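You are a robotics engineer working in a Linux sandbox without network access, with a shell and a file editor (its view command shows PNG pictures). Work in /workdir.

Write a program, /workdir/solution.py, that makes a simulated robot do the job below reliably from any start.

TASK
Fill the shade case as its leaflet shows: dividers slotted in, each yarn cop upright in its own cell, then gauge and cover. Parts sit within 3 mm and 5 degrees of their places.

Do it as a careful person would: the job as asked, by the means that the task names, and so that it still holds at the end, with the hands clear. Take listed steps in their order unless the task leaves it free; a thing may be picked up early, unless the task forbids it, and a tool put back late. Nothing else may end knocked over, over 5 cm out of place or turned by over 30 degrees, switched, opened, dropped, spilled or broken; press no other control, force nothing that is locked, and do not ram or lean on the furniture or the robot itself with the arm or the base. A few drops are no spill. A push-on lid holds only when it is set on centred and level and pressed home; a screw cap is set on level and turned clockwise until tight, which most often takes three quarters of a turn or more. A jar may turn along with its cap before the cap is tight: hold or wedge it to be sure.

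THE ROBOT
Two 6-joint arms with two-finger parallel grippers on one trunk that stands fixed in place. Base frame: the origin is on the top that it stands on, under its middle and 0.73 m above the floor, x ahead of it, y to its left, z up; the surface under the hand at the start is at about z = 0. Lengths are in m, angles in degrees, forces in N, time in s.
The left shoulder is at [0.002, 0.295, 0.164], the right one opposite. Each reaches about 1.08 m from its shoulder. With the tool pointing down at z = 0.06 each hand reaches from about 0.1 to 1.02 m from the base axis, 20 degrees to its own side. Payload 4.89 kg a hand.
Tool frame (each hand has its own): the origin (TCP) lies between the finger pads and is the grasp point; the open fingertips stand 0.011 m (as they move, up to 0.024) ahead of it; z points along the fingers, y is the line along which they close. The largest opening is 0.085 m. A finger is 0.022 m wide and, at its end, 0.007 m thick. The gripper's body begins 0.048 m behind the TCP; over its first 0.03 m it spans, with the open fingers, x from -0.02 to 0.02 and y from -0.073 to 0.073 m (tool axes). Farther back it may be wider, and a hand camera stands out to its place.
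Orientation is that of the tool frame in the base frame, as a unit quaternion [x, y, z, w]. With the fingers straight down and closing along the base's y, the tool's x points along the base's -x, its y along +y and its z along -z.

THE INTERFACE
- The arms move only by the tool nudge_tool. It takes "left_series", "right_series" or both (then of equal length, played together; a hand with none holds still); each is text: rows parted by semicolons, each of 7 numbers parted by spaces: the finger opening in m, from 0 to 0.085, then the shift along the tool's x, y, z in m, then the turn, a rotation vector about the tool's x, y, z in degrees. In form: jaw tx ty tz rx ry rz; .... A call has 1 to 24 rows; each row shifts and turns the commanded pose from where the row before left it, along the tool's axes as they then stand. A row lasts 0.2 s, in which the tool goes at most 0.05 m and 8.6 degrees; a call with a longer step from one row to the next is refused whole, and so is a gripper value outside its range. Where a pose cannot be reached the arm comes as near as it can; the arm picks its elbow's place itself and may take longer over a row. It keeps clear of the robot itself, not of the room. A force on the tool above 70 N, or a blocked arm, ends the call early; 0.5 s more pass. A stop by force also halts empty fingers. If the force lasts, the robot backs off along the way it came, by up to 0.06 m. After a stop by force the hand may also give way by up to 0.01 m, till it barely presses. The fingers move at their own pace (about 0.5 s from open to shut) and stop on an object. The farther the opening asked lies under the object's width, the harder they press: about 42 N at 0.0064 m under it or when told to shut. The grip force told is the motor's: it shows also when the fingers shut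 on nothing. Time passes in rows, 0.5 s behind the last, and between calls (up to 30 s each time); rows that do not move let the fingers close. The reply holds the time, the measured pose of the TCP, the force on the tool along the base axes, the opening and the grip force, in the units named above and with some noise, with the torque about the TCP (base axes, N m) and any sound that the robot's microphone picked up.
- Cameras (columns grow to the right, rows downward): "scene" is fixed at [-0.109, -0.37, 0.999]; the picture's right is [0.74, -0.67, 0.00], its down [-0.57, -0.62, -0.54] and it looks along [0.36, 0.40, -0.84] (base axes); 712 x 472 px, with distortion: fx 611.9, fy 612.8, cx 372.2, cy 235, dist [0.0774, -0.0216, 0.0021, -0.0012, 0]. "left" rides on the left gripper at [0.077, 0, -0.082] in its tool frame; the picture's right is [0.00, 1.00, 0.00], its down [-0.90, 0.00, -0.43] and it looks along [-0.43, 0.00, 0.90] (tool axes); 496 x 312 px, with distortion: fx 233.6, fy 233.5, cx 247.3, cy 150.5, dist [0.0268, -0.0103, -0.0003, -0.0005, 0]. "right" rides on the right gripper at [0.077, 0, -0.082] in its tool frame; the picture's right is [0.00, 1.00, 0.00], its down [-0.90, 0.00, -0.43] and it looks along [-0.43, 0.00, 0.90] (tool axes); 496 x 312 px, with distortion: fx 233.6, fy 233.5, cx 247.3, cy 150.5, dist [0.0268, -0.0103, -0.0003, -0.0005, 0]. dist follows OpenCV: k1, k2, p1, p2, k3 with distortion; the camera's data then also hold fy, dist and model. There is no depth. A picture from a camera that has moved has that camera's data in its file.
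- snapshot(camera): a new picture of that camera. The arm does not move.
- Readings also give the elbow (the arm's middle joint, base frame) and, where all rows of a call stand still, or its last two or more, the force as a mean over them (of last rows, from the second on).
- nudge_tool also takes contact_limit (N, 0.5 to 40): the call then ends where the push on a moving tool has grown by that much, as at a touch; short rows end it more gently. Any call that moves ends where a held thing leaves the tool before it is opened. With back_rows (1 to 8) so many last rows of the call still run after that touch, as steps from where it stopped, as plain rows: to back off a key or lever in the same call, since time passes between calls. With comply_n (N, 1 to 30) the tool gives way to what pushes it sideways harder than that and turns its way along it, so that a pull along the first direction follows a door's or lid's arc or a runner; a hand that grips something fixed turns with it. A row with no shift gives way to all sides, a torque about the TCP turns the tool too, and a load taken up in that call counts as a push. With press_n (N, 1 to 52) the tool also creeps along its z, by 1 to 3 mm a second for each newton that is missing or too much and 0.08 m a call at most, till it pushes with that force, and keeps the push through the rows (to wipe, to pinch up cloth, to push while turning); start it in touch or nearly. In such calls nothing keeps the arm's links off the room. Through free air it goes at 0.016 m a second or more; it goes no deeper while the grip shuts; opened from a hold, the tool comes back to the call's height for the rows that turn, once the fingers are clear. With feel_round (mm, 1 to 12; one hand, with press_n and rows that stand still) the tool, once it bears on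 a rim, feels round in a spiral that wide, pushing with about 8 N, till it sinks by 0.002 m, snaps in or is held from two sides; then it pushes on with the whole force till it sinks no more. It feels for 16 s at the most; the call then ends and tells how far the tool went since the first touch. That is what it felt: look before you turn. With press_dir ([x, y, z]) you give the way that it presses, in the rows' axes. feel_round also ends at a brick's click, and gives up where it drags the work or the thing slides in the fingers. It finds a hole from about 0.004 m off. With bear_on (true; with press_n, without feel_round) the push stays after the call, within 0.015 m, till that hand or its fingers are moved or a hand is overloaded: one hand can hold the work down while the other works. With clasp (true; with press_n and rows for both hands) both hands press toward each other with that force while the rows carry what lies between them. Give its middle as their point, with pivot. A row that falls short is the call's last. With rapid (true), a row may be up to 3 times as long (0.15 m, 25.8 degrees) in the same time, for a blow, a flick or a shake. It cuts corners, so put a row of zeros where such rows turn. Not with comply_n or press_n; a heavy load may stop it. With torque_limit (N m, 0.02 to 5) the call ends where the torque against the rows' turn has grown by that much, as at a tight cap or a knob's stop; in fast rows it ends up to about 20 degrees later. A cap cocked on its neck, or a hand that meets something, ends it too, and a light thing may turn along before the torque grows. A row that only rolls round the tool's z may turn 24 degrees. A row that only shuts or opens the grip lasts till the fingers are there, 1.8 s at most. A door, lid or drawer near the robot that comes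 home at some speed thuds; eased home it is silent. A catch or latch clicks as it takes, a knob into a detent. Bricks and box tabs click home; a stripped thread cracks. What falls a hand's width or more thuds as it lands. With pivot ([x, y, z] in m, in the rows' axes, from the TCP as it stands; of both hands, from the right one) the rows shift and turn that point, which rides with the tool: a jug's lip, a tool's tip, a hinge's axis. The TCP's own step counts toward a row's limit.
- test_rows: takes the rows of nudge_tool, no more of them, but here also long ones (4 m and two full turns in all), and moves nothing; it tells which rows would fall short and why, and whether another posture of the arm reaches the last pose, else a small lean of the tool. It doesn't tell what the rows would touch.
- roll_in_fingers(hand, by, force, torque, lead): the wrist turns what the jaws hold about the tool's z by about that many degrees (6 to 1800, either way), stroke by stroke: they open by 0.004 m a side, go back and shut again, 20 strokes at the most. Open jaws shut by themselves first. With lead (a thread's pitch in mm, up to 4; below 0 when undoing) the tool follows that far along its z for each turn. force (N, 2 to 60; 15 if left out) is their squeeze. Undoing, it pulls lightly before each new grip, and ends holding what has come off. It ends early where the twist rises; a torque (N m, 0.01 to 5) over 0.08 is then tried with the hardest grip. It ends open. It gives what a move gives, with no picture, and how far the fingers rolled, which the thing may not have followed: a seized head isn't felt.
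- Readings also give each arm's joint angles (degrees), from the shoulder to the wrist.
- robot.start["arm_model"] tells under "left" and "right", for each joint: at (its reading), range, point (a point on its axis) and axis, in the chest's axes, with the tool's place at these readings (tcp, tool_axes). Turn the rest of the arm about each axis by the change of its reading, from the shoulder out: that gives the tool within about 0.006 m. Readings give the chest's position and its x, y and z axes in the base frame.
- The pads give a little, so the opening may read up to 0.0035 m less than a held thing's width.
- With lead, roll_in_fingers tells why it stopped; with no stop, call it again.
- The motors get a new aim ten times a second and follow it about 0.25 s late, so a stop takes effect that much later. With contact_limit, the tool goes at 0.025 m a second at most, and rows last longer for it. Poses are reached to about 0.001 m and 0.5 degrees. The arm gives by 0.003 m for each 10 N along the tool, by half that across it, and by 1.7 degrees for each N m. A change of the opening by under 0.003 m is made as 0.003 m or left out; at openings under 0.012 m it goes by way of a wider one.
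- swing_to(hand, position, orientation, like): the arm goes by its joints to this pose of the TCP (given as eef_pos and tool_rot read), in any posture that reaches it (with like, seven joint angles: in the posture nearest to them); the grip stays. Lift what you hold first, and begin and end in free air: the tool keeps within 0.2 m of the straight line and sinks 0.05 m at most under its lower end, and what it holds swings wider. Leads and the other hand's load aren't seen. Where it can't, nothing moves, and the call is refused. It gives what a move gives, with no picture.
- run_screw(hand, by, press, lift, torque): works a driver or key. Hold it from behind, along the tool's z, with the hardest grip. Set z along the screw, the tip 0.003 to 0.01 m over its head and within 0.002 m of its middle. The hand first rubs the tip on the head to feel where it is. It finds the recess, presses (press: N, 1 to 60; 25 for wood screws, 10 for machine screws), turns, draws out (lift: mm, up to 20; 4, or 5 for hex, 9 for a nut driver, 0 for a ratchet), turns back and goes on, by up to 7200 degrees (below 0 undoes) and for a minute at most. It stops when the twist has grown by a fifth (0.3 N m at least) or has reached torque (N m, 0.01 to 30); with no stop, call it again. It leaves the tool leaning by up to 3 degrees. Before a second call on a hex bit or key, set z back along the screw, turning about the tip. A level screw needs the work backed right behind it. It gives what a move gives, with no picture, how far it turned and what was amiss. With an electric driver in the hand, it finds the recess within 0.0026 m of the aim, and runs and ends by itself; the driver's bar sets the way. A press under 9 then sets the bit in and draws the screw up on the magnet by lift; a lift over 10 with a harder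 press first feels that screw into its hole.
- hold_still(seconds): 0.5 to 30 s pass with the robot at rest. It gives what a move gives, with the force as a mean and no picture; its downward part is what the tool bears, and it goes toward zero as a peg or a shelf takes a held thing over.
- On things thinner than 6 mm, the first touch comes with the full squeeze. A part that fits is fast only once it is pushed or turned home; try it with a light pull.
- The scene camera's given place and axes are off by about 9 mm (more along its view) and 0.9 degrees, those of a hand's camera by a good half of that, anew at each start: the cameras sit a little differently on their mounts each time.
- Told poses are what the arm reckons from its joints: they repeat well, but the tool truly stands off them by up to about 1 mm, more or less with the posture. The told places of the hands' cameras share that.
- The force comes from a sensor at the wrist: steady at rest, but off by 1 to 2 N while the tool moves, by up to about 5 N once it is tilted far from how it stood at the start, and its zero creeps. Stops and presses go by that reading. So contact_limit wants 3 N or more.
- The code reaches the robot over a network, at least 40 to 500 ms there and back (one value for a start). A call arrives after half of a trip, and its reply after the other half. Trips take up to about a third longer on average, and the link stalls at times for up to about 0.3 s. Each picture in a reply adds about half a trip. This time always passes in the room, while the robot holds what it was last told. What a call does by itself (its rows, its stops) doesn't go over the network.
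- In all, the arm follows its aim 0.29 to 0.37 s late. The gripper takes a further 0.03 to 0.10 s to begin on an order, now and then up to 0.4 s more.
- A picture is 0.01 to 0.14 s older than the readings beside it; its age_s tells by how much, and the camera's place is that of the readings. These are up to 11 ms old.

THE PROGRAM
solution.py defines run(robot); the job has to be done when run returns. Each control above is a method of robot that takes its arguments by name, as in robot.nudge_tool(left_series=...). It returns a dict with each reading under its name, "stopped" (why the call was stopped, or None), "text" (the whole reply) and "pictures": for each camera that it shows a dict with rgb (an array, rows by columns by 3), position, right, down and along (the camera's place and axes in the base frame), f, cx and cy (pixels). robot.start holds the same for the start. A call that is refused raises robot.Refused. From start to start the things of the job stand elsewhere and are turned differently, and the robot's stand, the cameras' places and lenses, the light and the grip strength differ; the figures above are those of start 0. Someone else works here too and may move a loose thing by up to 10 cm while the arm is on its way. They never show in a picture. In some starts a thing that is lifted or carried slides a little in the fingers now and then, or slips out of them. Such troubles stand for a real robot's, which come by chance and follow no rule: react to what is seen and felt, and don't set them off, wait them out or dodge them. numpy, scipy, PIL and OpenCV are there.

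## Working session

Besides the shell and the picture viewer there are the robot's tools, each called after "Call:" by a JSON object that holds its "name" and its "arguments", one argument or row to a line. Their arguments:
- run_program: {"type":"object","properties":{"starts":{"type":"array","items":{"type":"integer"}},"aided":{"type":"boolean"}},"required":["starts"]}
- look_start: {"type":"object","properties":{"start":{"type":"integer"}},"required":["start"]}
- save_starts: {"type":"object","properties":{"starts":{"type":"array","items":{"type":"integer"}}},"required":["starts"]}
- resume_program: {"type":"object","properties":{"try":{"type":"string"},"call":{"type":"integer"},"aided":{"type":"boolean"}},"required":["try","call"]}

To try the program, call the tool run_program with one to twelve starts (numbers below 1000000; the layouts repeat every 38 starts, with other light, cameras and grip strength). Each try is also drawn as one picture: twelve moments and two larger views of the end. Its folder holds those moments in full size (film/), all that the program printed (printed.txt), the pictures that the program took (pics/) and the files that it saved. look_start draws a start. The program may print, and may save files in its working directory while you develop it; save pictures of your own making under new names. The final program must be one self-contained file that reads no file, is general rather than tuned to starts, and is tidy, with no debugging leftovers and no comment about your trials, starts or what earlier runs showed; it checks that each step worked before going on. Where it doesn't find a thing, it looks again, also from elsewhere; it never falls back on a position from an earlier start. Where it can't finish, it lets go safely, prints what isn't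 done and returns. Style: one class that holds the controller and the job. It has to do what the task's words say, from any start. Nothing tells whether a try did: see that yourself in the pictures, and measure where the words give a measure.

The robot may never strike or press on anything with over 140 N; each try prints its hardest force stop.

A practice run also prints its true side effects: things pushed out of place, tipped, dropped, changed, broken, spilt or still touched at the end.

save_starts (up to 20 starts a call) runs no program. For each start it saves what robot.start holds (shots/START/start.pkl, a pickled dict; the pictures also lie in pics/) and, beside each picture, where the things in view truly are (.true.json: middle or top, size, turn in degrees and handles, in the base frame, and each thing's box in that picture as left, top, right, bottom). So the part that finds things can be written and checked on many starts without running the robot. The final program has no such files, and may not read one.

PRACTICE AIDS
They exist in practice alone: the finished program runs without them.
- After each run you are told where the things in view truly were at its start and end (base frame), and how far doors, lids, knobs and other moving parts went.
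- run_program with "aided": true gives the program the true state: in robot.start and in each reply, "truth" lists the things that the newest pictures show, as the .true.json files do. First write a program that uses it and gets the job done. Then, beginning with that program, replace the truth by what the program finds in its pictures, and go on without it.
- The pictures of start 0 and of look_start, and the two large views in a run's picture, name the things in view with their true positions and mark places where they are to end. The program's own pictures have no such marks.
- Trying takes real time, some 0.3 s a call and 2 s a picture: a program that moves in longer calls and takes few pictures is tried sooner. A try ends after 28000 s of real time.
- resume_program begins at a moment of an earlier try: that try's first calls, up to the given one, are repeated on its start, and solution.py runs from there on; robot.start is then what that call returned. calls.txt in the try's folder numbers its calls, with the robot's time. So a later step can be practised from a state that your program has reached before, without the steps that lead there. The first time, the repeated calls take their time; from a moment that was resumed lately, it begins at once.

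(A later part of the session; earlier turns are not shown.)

```bash
cd /workdir; ls; wc -l src/*.py; cat dev/build.sh; cat src/45_grips.py
```

```text
dev
pics
runs
shots
solution.py
src
start0
    59 src/00_head.py
   204 src/10_geom.py
   201 src/20_image.py
    83 src/30_case.py
   165 src/35_cops.py
   166 src/40_kit.py
   125 src/45_grips.py
   241 src/50_motion.py
   172 src/60_plan.py
   207 src/70_track.py
   397 src/80_job.py
  2020 total
#!/bin/bash
cd /workdir; if [ "$1" = final ]; then cat src/*.py > solution.py; else cat src/*.py dev/tail.py $1 > solution.py; fi; python -c "import ast;ast.parse(open('solution.py').read())" && wc -l solution.py


# ---------------------------------------------------------------- holding

HALF_TURN = frame(axes=turn(Z, 180))
PLATES = ("long", "short", "gauge")
WIDTH = {"long": 0.004, "short": 0.004, "gauge": 0.005, "cop": 0.036, "cover": 0.0285}
TAKE = {"long": 0.02, "short": 0.02, "gauge": 0.017, "cop": 0.052, "cover": 0.05}
RELEASE = {"long": 0.014, "short": 0.014, "gauge": 0.0125, "cop": 0.044, "cover": 0.05}
TAKE_OVER = 0.03


def grips(kind):
    """The ways to hold a part, as its poses in the tool frame, and how much each is to be avoided."""
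    def grip(ahead, lean, point, spin=0):
        return frame(ahead * Z, turn(Y, lean) @ turn(X, 180) @ turn(Z, spin)) @ frame(-np.array(point))

    if kind == "cop":
        ways = [(grip(0.014, lean, (0, 0, 0.0095)) if abs(lean) < 30 else grip(0.016, lean, (0, 0, 0.013)), abs(lean) / 40)
                for lean in (0, 12, -12, 25, -25, 40, -40, 55, -55, 70, -70, 80, -80, 95, -95, 110, -110, 125, -125)]
        ways += [(grip(0.016, lean, (0, 0, -0.021)), 4) for lean in (110, -110, 125, -125, 140, -140, 155, -155)]
    elif kind == "cover":
        ways = [(grip(0, 0, (0, 0, 0.054), spin), 0.3 * (spin != 90)) for spin in range(0, 180, 30)]
    else:
        best, others = {"long": (0.025, (-0.035, -0.025, 0, 0.035)), "short": (0, (-0.008, 0.008, 0.048)),
                        "gauge": (0, (-0.012, 0.012, -0.024, 0.024))}[kind]
        height = SIZE[kind][2] / 2 - 0.006 + 0.002 * (kind == "gauge")
        ways = [(grip(0.016, lean, (x, 0, height)), 40 * abs(x - best) + abs(lean) / 10)
                for x in (best, *others) for lean in (0, 15, -15, 30, -30)]
    if kind != "cop":
        ways += [(held_as @ HALF_TURN, dislike) for held_as, dislike in ways]
    return np.array([way[0] for way in ways]), np.array([way[1] for way in ways])


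def other_grips(kind):
    """All the other ways to hold a plate that has fallen, as for grips, in groups of one width."""
    for width in (size for size in SIZE[kind] if size < OPEN):
        held_as, dislike = [], []
        for axes in Rotation.create_group("O").as_matrix():
            length, across, depth = np.abs(axes @ SIZE[kind])
            if np.isclose(across, width) and length > 0.02:
                x, lean, skew = grid(np.linspace(-1, 1, 7) * (length / 2 - 0.011), np.arange(-40, 41, 20),
                                     np.arange(-30, 31, 15) if width > 0.01 else [0]).T
                reach = min(depth / 2, 0.014) + width / 2 * np.sin(np.radians(abs(skew))) - 0.011 * np.tan(np.radians(abs(lean)))
                held_as += list(frame((fingertips(width) - reach)[:, None] * Z, turn(Y, lean) @ turn(X, skew))
                                @ frame(depth / 2 * Z - x[:, None] * X, axes))
                dislike += list(abs(lean) / 15 + abs(skew) / 10 + 5 * abs(x))
        held_as, dislike = np.array(held_as), np.array(dislike)
        fits = gap_between(carried(held_as, hull(kind)), hand_spheres(width + TAKE[kind] - WIDTH[kind])) > 0
        yield held_as[fits], dislike[fits]


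def wider(kind, held_as):
    """By how much a plate is wider between the fingers, with such grips, than it is between its faces."""
    return SIZE[kind][np.abs(held_as.reshape(-1, 4, 4)[0, 1, :3]).argmax()] - WIDTH[kind] if kind in PLATES else 0.0


def alike(kind):
    """The turns about its own axis that make no difference to a part."""
    return frame(axes=turn(Z, np.arange(0, 360, 15 if kind == "cop" else 360)))


def shapes(kind, pose, shrink=0.0):
    """The solids that make up a part."""
    if kind == "cover":
        return [solid(pose @ frame(-0.014 * Z), (*SIZE[kind][:2], 0.078)), solid(pose, (0.025, 0.025, SIZE[kind][2]), True)]
    return [solid(pose, np.subtract(SIZE[kind], shrink * (kind == "cop")), kind == "cop")]


def rack(kind, pose):
    """The solids that a plate stands in at the start."""
    foot = frame((*pose[:2, 3], MAT + 0.0065), pose[:3, :3])
    if kind == "gauge":
        return [solid(foot, (0.083, 0.022, 0.014))]
    return [solid(foot @ frame(share * SIZE[kind][0] * X), (0.009, 0.019, 0.013)) for share in (-0.36, 0.36)]


def underside(spheres):
    """The height of the lowest point of spheres."""
    return (spheres[..., 2] - spheres[..., 3]).min(-1)


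def lowest(poses, spheres):
    """The same for spheres that ride on poses."""
    return underside(carried(poses, spheres))


def way_in(kind, poses, tools):
    """For parts at poses and the tool poses that grip them: the way in along the fingers, then up until all is clear."""
    low = lowest(tools, hand_spheres(TAKE[kind]))
    hover = np.maximum((CLEAR - low) / np.maximum(-tools[..., 2, 2], 0.45), 0.05)[..., None]
    rise = np.maximum(CLEAR - np.minimum(lowest(poses, hull(kind)), low), 0.02)[..., None]
    return np.stack([tools @ frame(-share * hover * Z) for share in (1, 0.5, 0.2, 0)]
                    + [frame(share * rise * Z) @ tools for share in (0.3, 1)], -3)


def way_out(kind, poses, tools):
    """For parts set down at poses by the tool: the way down from where they are clear, and the empty hand's way back."""
    fingers = hand_spheres(RELEASE[kind])
    back = tools @ frame(-0.045 * Z)
    rise = np.maximum(CLEAR - np.minimum(lowest(poses, hull(kind)), lowest(tools, fingers)), 0.02)[..., None]
    return np.stack([frame(rise * Z) @ tools, frame(0.3 * rise * Z) @ tools, tools, tools @ frame(-0.02 * Z), back,
                     frame(np.maximum(CLEAR + 0.01 - lowest(back, fingers), 0)[..., None] * Z) @ back], -3)


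def settled(kind, case, pose):
    """The pose at rest on the bench that is meant by a measured one, if there is one near it."""
    lean = np.degrees(np.arccos(np.clip(pose[2, 2], -1, 1)))
    level = np.cross(Z, pose[:3, 2]) if lean > 45 else pose[:3, 0]
    rest = resting(kind, case, [(*pose[:2, 3], np.degrees(np.arctan2(level[1], level[0])), 90 * (lean > 45))])[0]
    return rest if abs(lean - 90 * (lean > 45)) < 5 and abs(rest[2, 3] - pose[2, 3]) < 0.004 else pose


def parts_in_order():
    """The parts in the leaflet's order, each with its place in the case's frame."""
    def part(name, kind, x, y, yaw, colour):
        home = frame((x, y, (GAUGE_FLOOR if kind == "gauge" else CASE_FLOOR) + SIZE[kind][2] / 2), turn(Z, yaw))
        return Record(name=name, kind=kind, colour=colour, home=home, pose=None, last=None, grip=None, done=False,
                      racked=True, fallen=False, tries=0, failures=dict.fromkeys(HANDS, 0))

    return ([part(f"{where} long divider", "long", x, 0, 90, "wood") for where, x in (("back", 0.025), ("front", -0.025))]
            + [part(f"{where} short divider", "short", 0, y, 0, "wood")
               for where, y in (("left", 0.05), ("middle", 0), ("right", -0.05))]
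            + [part(f"{colour} cop", "cop", x, y, 0, colour) for colour, (x, y) in zip(YARNS, grid(ROWS, COLUMNS))]
            + [part("gauge", "gauge", GAUGE_SLOT, 0, 90, "brass"), part("cover", "cover", -0.008, 0, 90, "frame")])
```

```bash
cd /workdir; cat src/60_plan.py
```

```text
    # ------------------------------------------------------------ planning

    def judge(self, hand, ways, opening, part, held_as=None):
        """What it costs to run the tool along each of the ways (inf if it cannot), and where the other arm waits then."""
        shape, ways = ways.shape[:-3], ways.reshape((-1,) + ways.shape[-3:])
        joints = joints_for(hand, ways)
        costs, rests = np.full(len(ways), np.inf), np.zeros(len(ways), int)
        with np.errstate(invalid="ignore"):
            usable = np.flatnonzero(np.abs(np.diff(joints, axis=1)).max((1, 2)) < 0.9)
        solids, spheres, other = self.solids(part), hand_spheres(opening), other_hand(hand)
        room, swept = np.ones(len(usable)), np.zeros((len(usable), 0, 4))
        for step in np.argsort(ways[:, :, 2, 3].sum(0)):
            moving, margin = self.clearance(hand, joints[usable, step], spheres, solids)
            if held_as is not None and step > 3:
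                load = apply(ways[usable, step] @ held_as.reshape(-1, 4, 4)[usable], hull(part.kind)[:, :3])
                margin = np.minimum(margin, distance_to(solids[2:], load).min(1) + 0.006)
            kept = margin > 0.0015
            usable, room = usable[kept], np.minimum(room, margin)[kept]
            swept = np.concatenate([swept[kept], moving[kept]], 1)
        for rank, rest in enumerate(self.rests(other)):
            apart = gap_between(swept, self.other_arm(hand, RESTS[rest])) - 0.012
            cost = 250 * np.maximum(0.009 - np.minimum(room, apart), 0) + 0.3 * (rank > 0) \
                + 0.1 * np.abs(joints[usable, 0] - self.joints(hand)).max(1) + 3 * np.maximum(joints[usable, 0, 0] - 1.4, 0)
            better = (apart > 0) & (cost < costs[usable])
            costs[usable[better]], rests[usable[better]] = cost[better], rest
            usable, room, swept = (values[apart < 0.009] for values in (usable, room, swept))
        barred = np.linalg.norm(wrist_of(ways)[:, :, None] - self.barred[hand], axis=-1).min((1, 2))
        return (costs + 60 * np.maximum(0.1 - barred, 0)).reshape(shape), rests.reshape(shape)

    def takes(self, hand, part, poses, held_as):
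        """What it costs to take a part that is at each of the poses with each of the grips, and the other arm's rest."""
        tools = poses @ inverse(held_as)
        costs, rests = np.full(tools.shape[:-2], np.inf), np.zeros(tools.shape[:-2], int)
        steep = (-tools[..., 2, 2] > 0.45) & (np.abs(tools[..., 2, 1]) < 0.55)
        opening = TAKE[part.kind] + wider(part.kind, held_as)
        poses, held_as = (np.broadcast_to(values, tools.shape)[steep] for values in (poses, held_as))
        costs[steep], rests[steep] = self.judge(hand, way_in(part.kind, poses, tools[steep]), opening, part, held_as)
        return costs + 3 * np.abs(tools[..., 2, 1]), rests

    def puts(self, hand, part, poses, held_as):
        """What it costs to set a part down at each of the poses with each of the grips, and the other arm's rest."""
        tools, opening = poses @ inverse(held_as), RELEASE[part.kind] + wider(part.kind, held_as)
        return self.judge(hand, way_out(part.kind, np.broadcast_to(poses, tools.shape), tools), opening, part)

    def destinations(self, part, home):
        """Lists of poses that a part may be taken to, the best list first, with the costs of the single poses."""
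        if part.kind == "cop":
            if home:
                yield "home", self.case @ part.home @ alike("cop"), np.zeros(len(alike("cop")))
            yield from self.bench_places(part)
        elif not home:
            yield self.spare_places(part)
        else:
            poses = self.case @ part.home @ np.array([np.eye(4), HALF_TURN])
            yield "home", poses, 2.0 * (poses[:, :3, 0] @ part.last[:3, 0] < 0)

    def bench_places(self, part):
        """Free places on the bench to stand a cop on, then to lay it on such that it can be taken on from there."""
        spots = apply(self.case, grid(np.arange(-0.14, 0.18, 0.02), np.arange(-0.39, 0.4, 0.02), [0.022]))
        free = distance_to(self.solids(part)[2:], spots)
        reach, moved = (np.linalg.norm(spots[:, :2] - point[:2], axis=1) for point in (ARM_BASE, part.last[:, 3]))
        costs = 2.5 + moved + 2 * (moved < 0.1) - 20 * np.minimum(free, 0.1) + self.random.uniform(0, 0.2, len(spots))
        chosen = []
        for index in np.argsort(costs):
            if (free[index] > 0.045 and 0.3 < reach[index] < 0.85
                    and all(np.linalg.norm(spots[index] - spots[k]) > 0.07 for k in chosen)):
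                chosen.append(index)
        if not chosen:
            return
        places = np.array([(*spots[index, :2], yaw, 0) for index in chosen[:8] for yaw in range(0, 360, 30)])
        costs = np.repeat(costs[chosen[:8]], 12)
        yield "stand", resting("cop", self.case, places), costs + 3
        poses = resting("cop", self.case, places + (0, 0, 0, 90))[:, None] @ alike("cop")[[6, 18]]
        held_as = grips("cop")[0]
        onward = held_as[(-held_as[:, 2, 2] > 0.5) & (-held_as[:, 2, 2] < 0.8)][:, None, None]
        further = np.min([self.takes(hand, part, poses, onward)[0].min((0, 2)) for hand in HANDS], 0)
        yield "lay", poses.reshape(-1, 4, 4), np.repeat(costs + np.minimum(further, 6) + 4, 2)

    def spare_places(self, part):
        """Places on the mat where the cover or a plate stands well clear of everything."""
        places = grid(np.arange(-0.06, 0.3, 0.02), np.arange(-0.38, 0.39, 0.02), np.arange(0, 360, 15))
        poses = self.case @ frame(np.c_[places[:, :2], np.full(len(places), MAT + SIZE[part.kind][2] / 2)], turn(Z, places[:, 2]))
        loose = [other.pose[:3, 3] for other in self.parts if other.pose is not None and other is not part]
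        room = np.minimum(distance_to(self.solids(part)[2:], apply(poses, hull(part.kind)[::4, :3])).min(1) + 0.02,
                          distance_to(shapes(part.kind, np.eye(4)), apply(inverse(poses), np.array(loose))).min(1))
        shift, rotation = (np.linalg.norm(values, axis=1) for values in difference(part.last, poses))
        costs = np.where(room > 0.035, 60 * np.maximum(0.06 - room, 0) + 5 * shift + rotation / 90, np.inf)
        return "stand", poses[np.argsort(costs)[:30]], np.sort(costs)[:30]

    def variety(self, part, count):
        """Random costs that bring other grips forward once taking a part has failed."""
        return self.random.uniform(0, 0.5 * sum(part.failures.values()), count)

    def plan(self, part, home=True):
        """Ways to take a part such that it can be set down at its place or else somewhere handier, the best first."""
        held_as, dislike = grips(part.kind)
        dislike = dislike + self.variety(part, len(dislike))
        takes, plans = {}, []
        for name, targets, target_costs in self.destinations(part, home):
            for hand in HANDS:
                handicap = 0.7 * (hand == "left") + 1.5 * part.failures[hand]
                if hand not in takes:
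                    takes[hand] = self.takes(hand, part, part.pose @ alike(part.kind), held_as[:, None])
                costs, rests = takes[hand]
                least = costs.min(1) + dislike + handicap
                for grip in np.argsort(least):
                    if least[grip] + target_costs.min() >= min([plan.cost + 1 for plan in plans] + [99]):
                        break
                    put = (target_costs + self.puts(hand, part, targets, held_as[grip])[0]).min()
                    plans += [Record(cost=costs[grip, way] + dislike[grip] + handicap + put, hand=hand, to=name,
                                     grip=held_as[grip], turned=alike(part.kind)[way], rest=rests[grip, way])
                              for way in np.argsort(costs[grip])[:2]]
            if min([plan.cost for plan in plans] + [99]) < 5:
                break
        if part.fallen and part.kind in PLATES and min([plan.cost for plan in plans] + [99]) > 7:
            plans += self.plan_passing(part)
        return sorted((plan for plan in plans if np.isfinite(plan.cost)), key=lambda plan: plan.cost)[:8]

    def take_overs(self, hand, part, giving):
        """What it costs a hand to take a plate over from the other's grips, with each of its usual ones, and slot it in."""
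        held_as, dislike = grips(part.kind)
        homes = self.case @ part.home @ np.array([np.eye(4), HALF_TURN])
        onward = dislike + self.puts(hand, part, homes, held_as[:, None])[0].min(1)
        giver = carried(inverse(giving), hand_spheres(TAKE[part.kind] + wider(part.kind, giving)))
        apart = gap_between(giver[:, None], carried(inverse(held_as), hand_spheres(TAKE_OVER)))
        return np.where(apart > 0.011, onward + 200 * np.maximum(0.018 - apart, 0), np.inf)

    def plan_passing(self, part):
        """Ways to take a fallen plate such that the other hand can take it over."""
        plans = []
        for held_as, dislike in other_grips(part.kind):
            for hand in HANDS:
                costs, rests = self.takes(hand, part, part.pose, held_as)
                costs += dislike + 1.5 * part.failures[hand] + self.variety(part, len(costs))
                usable = np.flatnonzero(np.isfinite(costs))
                if len(usable):
                    costs[usable] += self.take_overs(other_hand(hand), part, held_as[usable]).min(1) + 0.7 * (hand == "right") + 5
                plans += [Record(cost=costs[k], hand=hand, to="pass", grip=held_as[k], turned=np.eye(4), rest=rests[k])
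                          for k in np.argsort(costs)[:4]]
        return plans

    def meetings(self, held_as):
        """Poses in the air, the best first, at which a plate can be held with each hand's grip, and each hand can draw back."""
        poses = frame(self.random.uniform((0.25, -0.25, 0.2), (0.55, 0.25, 0.45), (4000, 3)),
                      Rotation.from_quat(self.random.normal(size=(4000, 4))).as_matrix())
        drawn_back = frame(np.outer([0, -0.07], Z))
        joints = np.array([joints_for(hand, (poses @ inverse(held_as[hand]))[:, None] @ drawn_back) for hand in HANDS])
        costs = np.abs(joints[:, :, 0] - RESTS[0]).max(-1).sum(0) + 2 * np.abs(np.diff(joints, axis=2)).max((0, 2, 3))
        order = np.argsort(costs)[:min(np.isfinite(costs).sum(), 150)]
        (right, right_room), (left, left_room) = (
            self.clearance(hand, angles[order].reshape(-1, 6), hand_spheres(OPEN), self.solids())
            for hand, angles in zip(HANDS, joints))
        room = np.min([right_room, left_room, gap_between(right[:, :31], left) - 0.015, gap_between(right, left[:, :31]) - 0.015]
                      + [underside(arm) - CLEAR for arm in (right, left)], 0)
        return poses[order[room.reshape(-1, 2).min(1) > 0.015]][:3]

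    def ranked(self, hand, part, name, poses, costs):
        """The best of the poses to set the held part down at, as plans."""
        more, rests = self.puts(hand, part, poses, part.grip)
        costs = costs + more
        return [Record(cost=costs[k], to=name, target=poses[k], rest=rests[k])
                for k in np.argsort(costs)[:5] if np.isfinite(costs[k])]

    def plan_put(self, hand, part, home):
        """Places to set the held part down at, the best first."""
        plans = []
        for destination in self.destinations(part, home):
            plans += self.ranked(hand, part, *destination)
            if any(plan.cost < 4 for plan in plans):
                break
        return sorted(plans, key=lambda plan: plan.cost)
```

```bash
cd /workdir; cat src/80_job.py
```

```text
    # ------------------------------------------------------------ picking and placing

    def holding(self, hand):
        """Tells whether the hand still has its part; if not, the part's place is no longer known."""
        part = self.held[hand]
        if part:
            width = WIDTH[part.kind] + wider(part.kind, part.grip)
            if abs(self.opening(hand) - width + 0.001) > (0.002 if width < 0.01 else 0.0038):
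                part.last = frame((self.measured(hand) @ part.grip)[:3, 3], part.last[:3, :3])
                self.held[hand] = None
        return self.held[hand] is not None

    def pick(self, part, plans):
        """Takes a part by the first of the plans that can be reached and lifts it clear; returns the hand that has it."""
        def way():
            return way_in(part.kind, part.pose @ plan.turned, part.pose @ plan.turned @ inverse(plan.grip))

        for plan in plans:
            extra = wider(part.kind, plan.grip)
            self.jaw[plan.hand] = TAKE[part.kind] + extra
            if self.go(plan.hand, way()[0], plan.rest):
                break
            part.failures[plan.hand] += 0.25
        else:
            return None
        hand, expected = plan.hand, part.pose
        view = self.snap(hand)
        if not self.confirm([view], part):
            part.pose = None
        self.check_around(view, expected[:3, 3])
        if any(other.pose is None for other in self.parts) or not close(expected, part.pose, 0.005, 12):
            return None
        hover, _, _, grasp, _, clear = way()
        if not (self.position(hand, hover) and self.straight(hand, grasp, contact_limit=5)):
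            touched = self.state["stopped"]
            self.straight(hand, hover)
            for other in [part] + (self.loose_near(expected[:3, 3], 0.12) if touched else []):
                other.pose = None
            part.failures[hand] += 0.5
            return None
        if extra and not self.straight(hand, grasp @ frame(0.006 * Z), 0.002, contact_limit=3):
            advance = fingertips(WIDTH[part.kind] + extra) - fingertips(self.jaw[hand])
            self.straight(hand, self.aim[hand] @ frame((0.001 - advance) * Z), still=2)
        self.set_jaw(hand, 0 if part.kind in PLATES else WIDTH[part.kind] - 0.0075)
        shift, rotation = difference(self.measured(hand), grasp)
        part.grip = frame(shift * [1, 0, 1], turn(Y, rotation[1])) @ plan.grip
        if extra and 0.001 < self.opening(hand) < 0.008:
            self.stand_up(hand)
        if part.racked and part.kind in PLATES and not part.fallen:
            self.racks += rack(part.kind, part.pose)
        part.pose, part.racked, part.fallen, part.done = None, False, False, False
        self.held[hand], self.trued = part, False
        if self.holding(hand) and self.straight(hand, frame(0.012 * Z) @ grasp, 0.004):
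            self.straight(hand, clear, 0.015)
        if not self.holding(hand):
            part.failures[hand] += 0.5 * (extra > 0)
            self.set_jaw(hand, TAKE[part.kind] + extra)
            self.straight(hand, clear)
        return hand if self.holding(hand) else None

    def stand_up(self, hand):
        """Stands a leaning plate, which has rolled up between the fingers, on its edge."""
        tips = self.aim[hand] @ frame(fingertips(0) * Z)
        upright = turn(unit(np.cross(Z, tips[:3, 1])), np.degrees(np.arcsin(tips[2, 1]))) @ tips[:3, :3]
        above = frame(tips[:3, 3] + 0.003 * Z, upright) @ frame(-fingertips(0) * Z)
        self.straight(hand, above, 0.002)
        self.straight(hand, frame(-0.01 * Z) @ above, 0.002, contact_limit=3)

    def hand_over(self, giver, part):
        """Passes a plate to the other hand, which holds it such that it can be slotted in; returns the hand that has it then."""
        taker, held_as = other_hand(giver), grips(part.kind)[0]
        costs = self.take_overs(taker, part, part.grip[None])[0]
        options = ((grip, pose) for grip in held_as[np.argsort(costs)[:min(np.isfinite(costs).sum(), 3)]]
                   for pose in self.meetings({giver: part.grip, taker: grip}))
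        for grip, pose in options:
            grasp, away, self.jaw[taker] = pose @ inverse(grip), frame(-0.07 * Z), TAKE_OVER
            if not (self.holding(giver) and self.go(giver, pose @ inverse(part.grip), None) and self.holding(giver)
                    and self.travel(taker, joints_for(taker, grasp @ away))):
                continue
            if self.straight(taker, grasp, contact_limit=4):
                self.set_jaw(taker, 0)
                if self.opening(taker) > 0.002:
                    self.set_jaw(giver, TAKE[part.kind] + wider(part.kind, part.grip))
                    part.grip, self.held[giver], self.held[taker] = grip, None, part
                    self.straight(giver, self.aim[giver] @ away, 0.015)
                    self.level(taker, part)
                    return taker if self.holding(taker) else None
                self.set_jaw(taker, TAKE_OVER)
            self.straight(taker, grasp @ away)
            break
        self.carry(giver, part, self.ranked(giver, part, "back", frame(0.02 * Z) @ part.last[None], 0))
        part.failures[giver] += 0.5
        self.let_down(giver)
        return None

    @staticmethod
    def measure_grip(view, part):
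        """Measures how a part sits in the fingers; tells whether that is about as it was thought to."""
        def measure(x=0, z=0, angle=0):
            slid = view.tool @ frame((x, 0, z + 0.012), turn(Y, angle)) @ frame(-0.012 * Z) @ part.grip
            return fit_part([view], part, slid, spread, axes=view.tool[:3, :3], rounds=((6, 4), (0, 3), (0, 2)))

        def merit(fit):
            return (fit.tried > 15) * fit.share - np.linalg.norm(difference(expected, fit.pose), axis=1) @ (25, 0.012)

        spread = {"cop": [0.002, 0.0005, 0.001, 0.003, 0.03, 0.003],
                  "cover": [0.001, 0.001, 0.001, 0.01, 0.02, 0.02]}.get(part.kind, [0.002, 0.0005, 0.0003, 0.002, 0.002, 0.005])
        expected, fit = view.tool @ part.grip, measure()
        good, shift, angle = {"cop": (0.8, 0.007, 20), "cover": (0.55, 0.004, 4)}.get(part.kind, (0, 0, 0))
        if fit.share < good:
            fit = max((measure(*slide) for slide in grid([0, -shift, shift], [0, 0.006, 0.012], [0, -angle, angle])), key=merit)
        if fit.tried > 15 and fit.share > 0.45:
            part.grip = inverse(view.tool) @ fit.pose
        return close(expected, view.tool @ part.grip, 0.004, 4)

    def carry(self, hand, part, plans):
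        """Takes the held part over the first of the planned places that can be reached, and returns that plan."""
        for plan in plans:
            above = way_out(part.kind, plan.target, plan.target @ inverse(part.grip))[0]
            if self.holding(hand) and self.go(hand, above, plan.rest):
                return plan if self.holding(hand) else None
        return None

    def put(self, hand, part, home):
        """Sets the held part down: at its place if that can be done with this grip, else somewhere handier, else where it is."""
        misses = 0
        for attempt in range(10):
            plan = self.carry(hand, part, self.plan_put(hand, part, home and misses < 2 and attempt < 5))
            view = self.snap(hand) if plan else None
            if not self.holding(hand):
                return
            if not (plan and self.measure_grip(view, part)):
                continue
            target = plan.target
            if plan.to == "home":
                seen = self.case_in([view], shapes(part.kind, view.tool @ part.grip))
                target = between(self.case, seen, [0.5])[0] @ inverse(self.case) @ target
            way = way_out(part.kind, target, target @ inverse(part.grip))
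            if plan.to != "home" or part.kind == "cop":
                down = self.set_down(hand, way)
            else:
                down = self.seat_cover(hand, way) if part.kind == "cover" else self.slot_in(hand, part, target)
            if self.holding(hand) and (down or plan.to != "home"):
                self.release(hand, part, way)
                if part.kind == "cop":
                    part.done = plan.to == "home"
                elif plan.to == "home":
                    self.verify(part)
                elif part.kind in PLATES:
                    part.pose = None
                return
            misses += 1
            self.straight(hand, frame((way[0] - self.aim[hand])[2, 3] * Z) @ self.aim[hand], 0.006)
            if part.kind in PLATES and self.holding(hand):
                self.level(hand, part)
            if not self.holding(hand):
                return
        part.failures[hand] += 0.5
        self.let_down(hand)

    def set_down(self, hand, way):
        """Lowers a part until it touches; tells whether that was at the expected height."""
        if self.position(hand, way[0]):
            self.straight(hand, frame(-0.005 * Z) @ way[2], contact_limit=4)
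        return self.measured(hand)[2, 3] - way[2][2, 3] < 0.006

    def seat_cover(self, hand, way):
        """Lowers the cover, and each time that it lands on the case's rim a little further to the side that bears."""
        for step in (0.0013, 0.0013, 0.001, 0.001, 0.0013, 0.0008, 0.0008):
            if self.set_down(hand, way) or not self.holding(hand):
                return True
            landed, loads = self.aim[hand], []
            for height in (-0.0015, 0.004):
                self.straight(hand, frame(height * Z) @ landed, 0.002, still=3)
                loads.append(self.wrench(hand))
            way = frame(step * unit(np.cross(Z, (loads[0] - loads[1])[3:]))) @ way
        return False

    def release(self, hand, part, way):
        """Lets go of a part that has been set down and draws the hand back."""
        part.pose = part.last = self.measured(hand) @ part.grip
        if part.kind == "cop":
            part.pose = part.last = settled("cop", self.case, part.pose)
        self.held[hand] = None
        self.set_jaw(hand, RELEASE[part.kind])
        shift = frame((self.aim[hand] - way[2])[:3, 3])
        for pose, step in zip(way[3:], (0.007, 0.015, 0.025)):
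            self.straight(hand, shift @ pose, step)

    def level(self, hand, part):
        """Presses the lower edge of a divider or the gauge on the case's front wall, which squares it in the fingers."""
        place = frame((GAUGE_SLOT - 0.004, 0.068 * (part.kind == "gauge"), RIM + SIZE[part.kind][2] / 2), turn(Z, 90))
        plan = self.carry(hand, part, self.ranked(hand, part, "wall", self.case @ place @ np.array([np.eye(4), HALF_TURN]), 0))
        if plan:
            tool = plan.target @ inverse(part.grip)
            self.straight(hand, frame(-0.008 * Z) @ tool, contact_limit=14)
            part.grip = inverse(frame((self.measured(hand) - tool)[2, 3] * Z) @ tool) @ plan.target
            self.straight(hand, way_out(part.kind, plan.target, tool)[0], 0.015)

    def wrench(self, hand):
        return np.r_[self.state.get(hand + "_mean force", self.state[hand + "_wrist_force"]), self.state[hand + "_wrist_torque"]]

    def slot_in(self, hand, part, target):
        """Feels a divider or the gauge into its grooves, first the end under the camera; tells whether it went home.

        The place of its lower edge is told by five lengths from the grooves' mouth: along it, the two ends sideways
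        and the two ends' heights. The loads on it are told in the same way.
        """
        length, _, height = SIZE[part.kind]
        depth = RIM - target[2, 3] + height / 2
        lower_edge = frame(-height / 2 * Z) @ (np.eye(4) if part.grip[0, 0] > 0 else HALF_TURN)
        mouth = frame(depth * Z) @ target @ lower_edge
        to_pose = np.array([[1, 0, 0, 0, 0], [0, 0.5, 0.5, 0, 0], [0, 0, 0, 0.5, 0.5], [0, 0, 0, 0, 0],
                            [0, 0, 0, -1 / length, 1 / length], [0, 1 / length, -1 / length, 0, 0]])

        def tool(place):
            return mouth @ nudged(to_pose @ place) @ inverse(part.grip @ lower_edge)

        def move(place, step=0.002):
            self.straight(hand, tool(place), step / 2, still=2)
            force, torque = (self.wrench(hand) - unloaded).reshape(2, 3)
            torque = torque + np.cross((self.measured(hand) - mouth)[:3, 3], force)
            return np.r_[force @ mouth[:3, :3], torque @ mouth[:3, :3]] @ to_pose

        def give_way(load):
            place[:3] += np.array([0.00015, 0.0003, 0.0003]) * (load[:3] - np.clip(load[:3], [-1.2, -0.6, -0.6], [1.2, 0.6, 0.6]))

        def lower(end):
            swings, load = [0.0015, -0.0015, 0.0025, -0.0025, 0.0035, -0.0035, 0.005, -0.005], np.zeros(5)
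            while load[3:].sum() > 2.2 or place[3 + end] > -0.0039:
                if load[3:].sum() <= 2.2:
                    place[3 + end:] -= 0.0013 if place[3 + end] < 0.002 else place[3 + end]
                elif swings and self.holding(hand):
                    place[1 + end] = swings.pop(0)
                    load = move(place, 0.001)
                else:
                    return False
                give_way(load)
                load = move(place)
            return True

        def push_on():
            while place[0] < 0.008 and move(place)[0] > -2.5:
                place[0] += 0.0011

        def find_groove():
            for swing in (0.0025, 0.004, 0.006):
                push_on()
                plus, minus = (move(np.r_[place[0], side, place[2:]], 0.001)[1:3].sum() for side in (swing, -swing))
                if minus - plus > 6:
                    place[1] = swing * np.clip((minus + plus) / (minus - plus), -1, 1)
                    return True
            return False

        place = np.array([-0.006, 0, 0, 0.003, 0.015])
        if not (self.straight(hand, frame(0.01 * Z) @ tool(place), 0.015)
                and self.straight(hand, tool(place), contact_limit=4) and self.position(hand, tool(place))):
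            return False
        self.send(hand, self.aim[hand][None], still=2)
        unloaded = self.wrench(hand)
        if not lower(0):
            return False
        place[0] += 0.003
        if part.kind != "gauge" and not find_groove():
            return False
        push_on()
        place[0] -= 0.0008
        if not lower(1):
            return False
        wiggles, load = 0, np.zeros(5)
        while self.holding(hand) and wiggles < 8:
            reached = mouth[2, 3] - (self.measured(hand) @ part.grip @ lower_edge)[2, 3]
            push = load[3:].sum()
            if push > 5 and reached > depth - 0.003:
                return True
            if push > 5:
                wiggles += 1
                circle = (0.0008 + 0.0002 * wiggles) * (turn(Z, np.arange(0, 720, 60)) @ X)
                self.send(hand, np.array([tool(place + (x, y, y * (-1) ** (wiggles // 3), 0, 0)) for x, y, _ in circle]))
            elif place[3:].mean() < -depth - 0.008:
                return False
            else:
                place[3:] = place[3:].mean() - 0.003
            give_way(load)
            load = move(place)
        return False

    # ------------------------------------------------------------ the job

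    def make_room(self, part):
        """Moves aside the nearest of the parts that may be in the way of taking this one; tells whether there was one."""
        from_case = ("cop", "gauge") if part.fallen or self.over_case(part) else ()
        others = [other for other in self.parts
                  if other is not part and other.kind in (from_case if other.done else ("cop", "cover"))]
        gaps = [distance_to(shapes(other.kind, other.pose), apply(part.pose, hull(part.kind)[:, :3])).min() for other in others]
        for index in np.argsort(gaps + self.random.uniform(0, 0.01, len(gaps))):
            plans = self.plan(others[index], False) if gaps[index] < 0.08 else []
            if plans:
                hand = self.pick(others[index], plans)
                if hand:
                    self.put(hand, others[index], False)
                return True
        return False

    def advance(self, part):
        """Takes a part once and brings it to its place, or nearer to being placed. A cover that fell on the case is set aside."""
        home, plans = part.kind != "cover" or self.trued, []
        while not plans:
            part.tries += 1
            if part.tries > 14:
                raise Unfinished(f"the {part.name} could not be brought to its place")
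            plans = self.plan(part, home)
            if not plans and not self.make_room(part):
                part.pose, part.tries = None, part.tries + 2
            self.find_missing()
        hand = self.pick(part, plans)
        if hand and part.kind in PLATES and not self.plan_put(hand, part, home):
            hand = self.hand_over(hand, part)
        if hand:
            self.put(hand, part, home)

    def pinch(self, part, goal, yaw):
        """Closes the fingers on a cop in its cell, which slides it to the goal that way; tells whether a cop was felt."""
        poses, held_as = goal @ frame(axes=turn(Z, yaw + grid([0, 180], [0, -6, 6]).sum(1))), grips("cop")[0][0]
        for hand in HANDS:
            costs, rests = self.judge(hand, way_in("cop", poses, poses @ inverse(held_as)), TAKE["cop"], part)
            for index in np.argsort(costs + np.tile([0, 2, 2], 2))[:3]:
                hover, _, _, grasp, _, _ = way_in("cop", poses[index], poses[index] @ inverse(held_as))
                self.jaw[hand] = TAKE["cop"]
                if np.isfinite(costs[index]) and self.go(hand, hover, rests[index]):
                    felt = False
                    if self.straight(hand, grasp, contact_limit=5) and self.position(hand, grasp):
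                        self.set_jaw(hand, WIDTH["cop"] - 0.006)
                        felt = self.opening(hand) > WIDTH["cop"] - 0.003
                        self.set_jaw(hand, TAKE["cop"])
                    self.straight(hand, hover, 0.015)
                    return felt
        return False

    def true_up(self):
        """Measures the cops in the case and slides those that are off to the middles of their cells, until none is."""
        cops, felt = [part for part in self.parts if part.kind == "cop"], set()
        for _ in range(5):
            offsets, pinched = self.measure_cops(), set()
            off = [part for part in cops if part.done and (
                part.name not in felt if offsets[part.name] is None else np.linalg.norm(offsets[part.name]) > 0.0018)]
            for yaw in (45, 135):
                for part in off:
                    offset = offsets[part.name]
                    beyond = -0.5 * offset if offset is not None and part.name in felt else np.zeros(3)
                    if (offset is None or abs(offset @ turn(Z, yaw) @ Y) > 0.0008) and self.pinch(
                            part, frame(beyond) @ self.case @ part.home, yaw):
                        pinched.add(part.name)
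            felt |= pinched
            for part in cops:
                if not part.done or (offsets[part.name] is None and part.name not in felt):
                    part.done, part.pose = False, None
            self.trued = all(part.done for part in cops)
            if not (pinched and self.trued):
                break
        if off and self.trued:
            print("May stand a little off the middle of its cell: " + ", ".join(part.name for part in off) + ".")

    def let_down(self, hand):
        """Lowers whatever a hand holds onto what is under it, and lets go."""
        if self.holding(hand):
            above, part, self.held[hand] = self.aim[hand], self.held[hand], None
            self.straight(hand, frame(-0.4 * Z) @ above, contact_limit=4)
            part.last = self.measured(hand) @ part.grip
            self.set_jaw(hand, RELEASE[part.kind] + wider(part.kind, part.grip))
            self.straight(hand, above, 0.01)

    def over_case(self, part):
        return np.abs(apply(inverse(self.case), apply(part.pose, hull(part.kind)[:, :3]))[:, :2]).max(1).min() < 0.11

    def run(self):
        try:
            self.calibrate()
            self.survey()
            while part := next((part for part in self.parts if not part.done), None):
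                if part.kind in ("gauge", "cover") and not (self.trued or self.over_case(part)):
                    self.true_up()
                else:
                    self.advance(part)
                self.find_missing()
        except (Unfinished, self.robot.Refused) as reason:
            print(f"Stopped: {reason}.")
        for hand in HANDS:
            self.let_down(hand)
            self.park(hand)
        undone = [part.name for part in self.parts if not part.done]
        print("Not done: " + ", ".join(undone) + "." if undone else "The case is filled and covered.")


def run(robot):
    ShadeCaseJob(robot).run()
```

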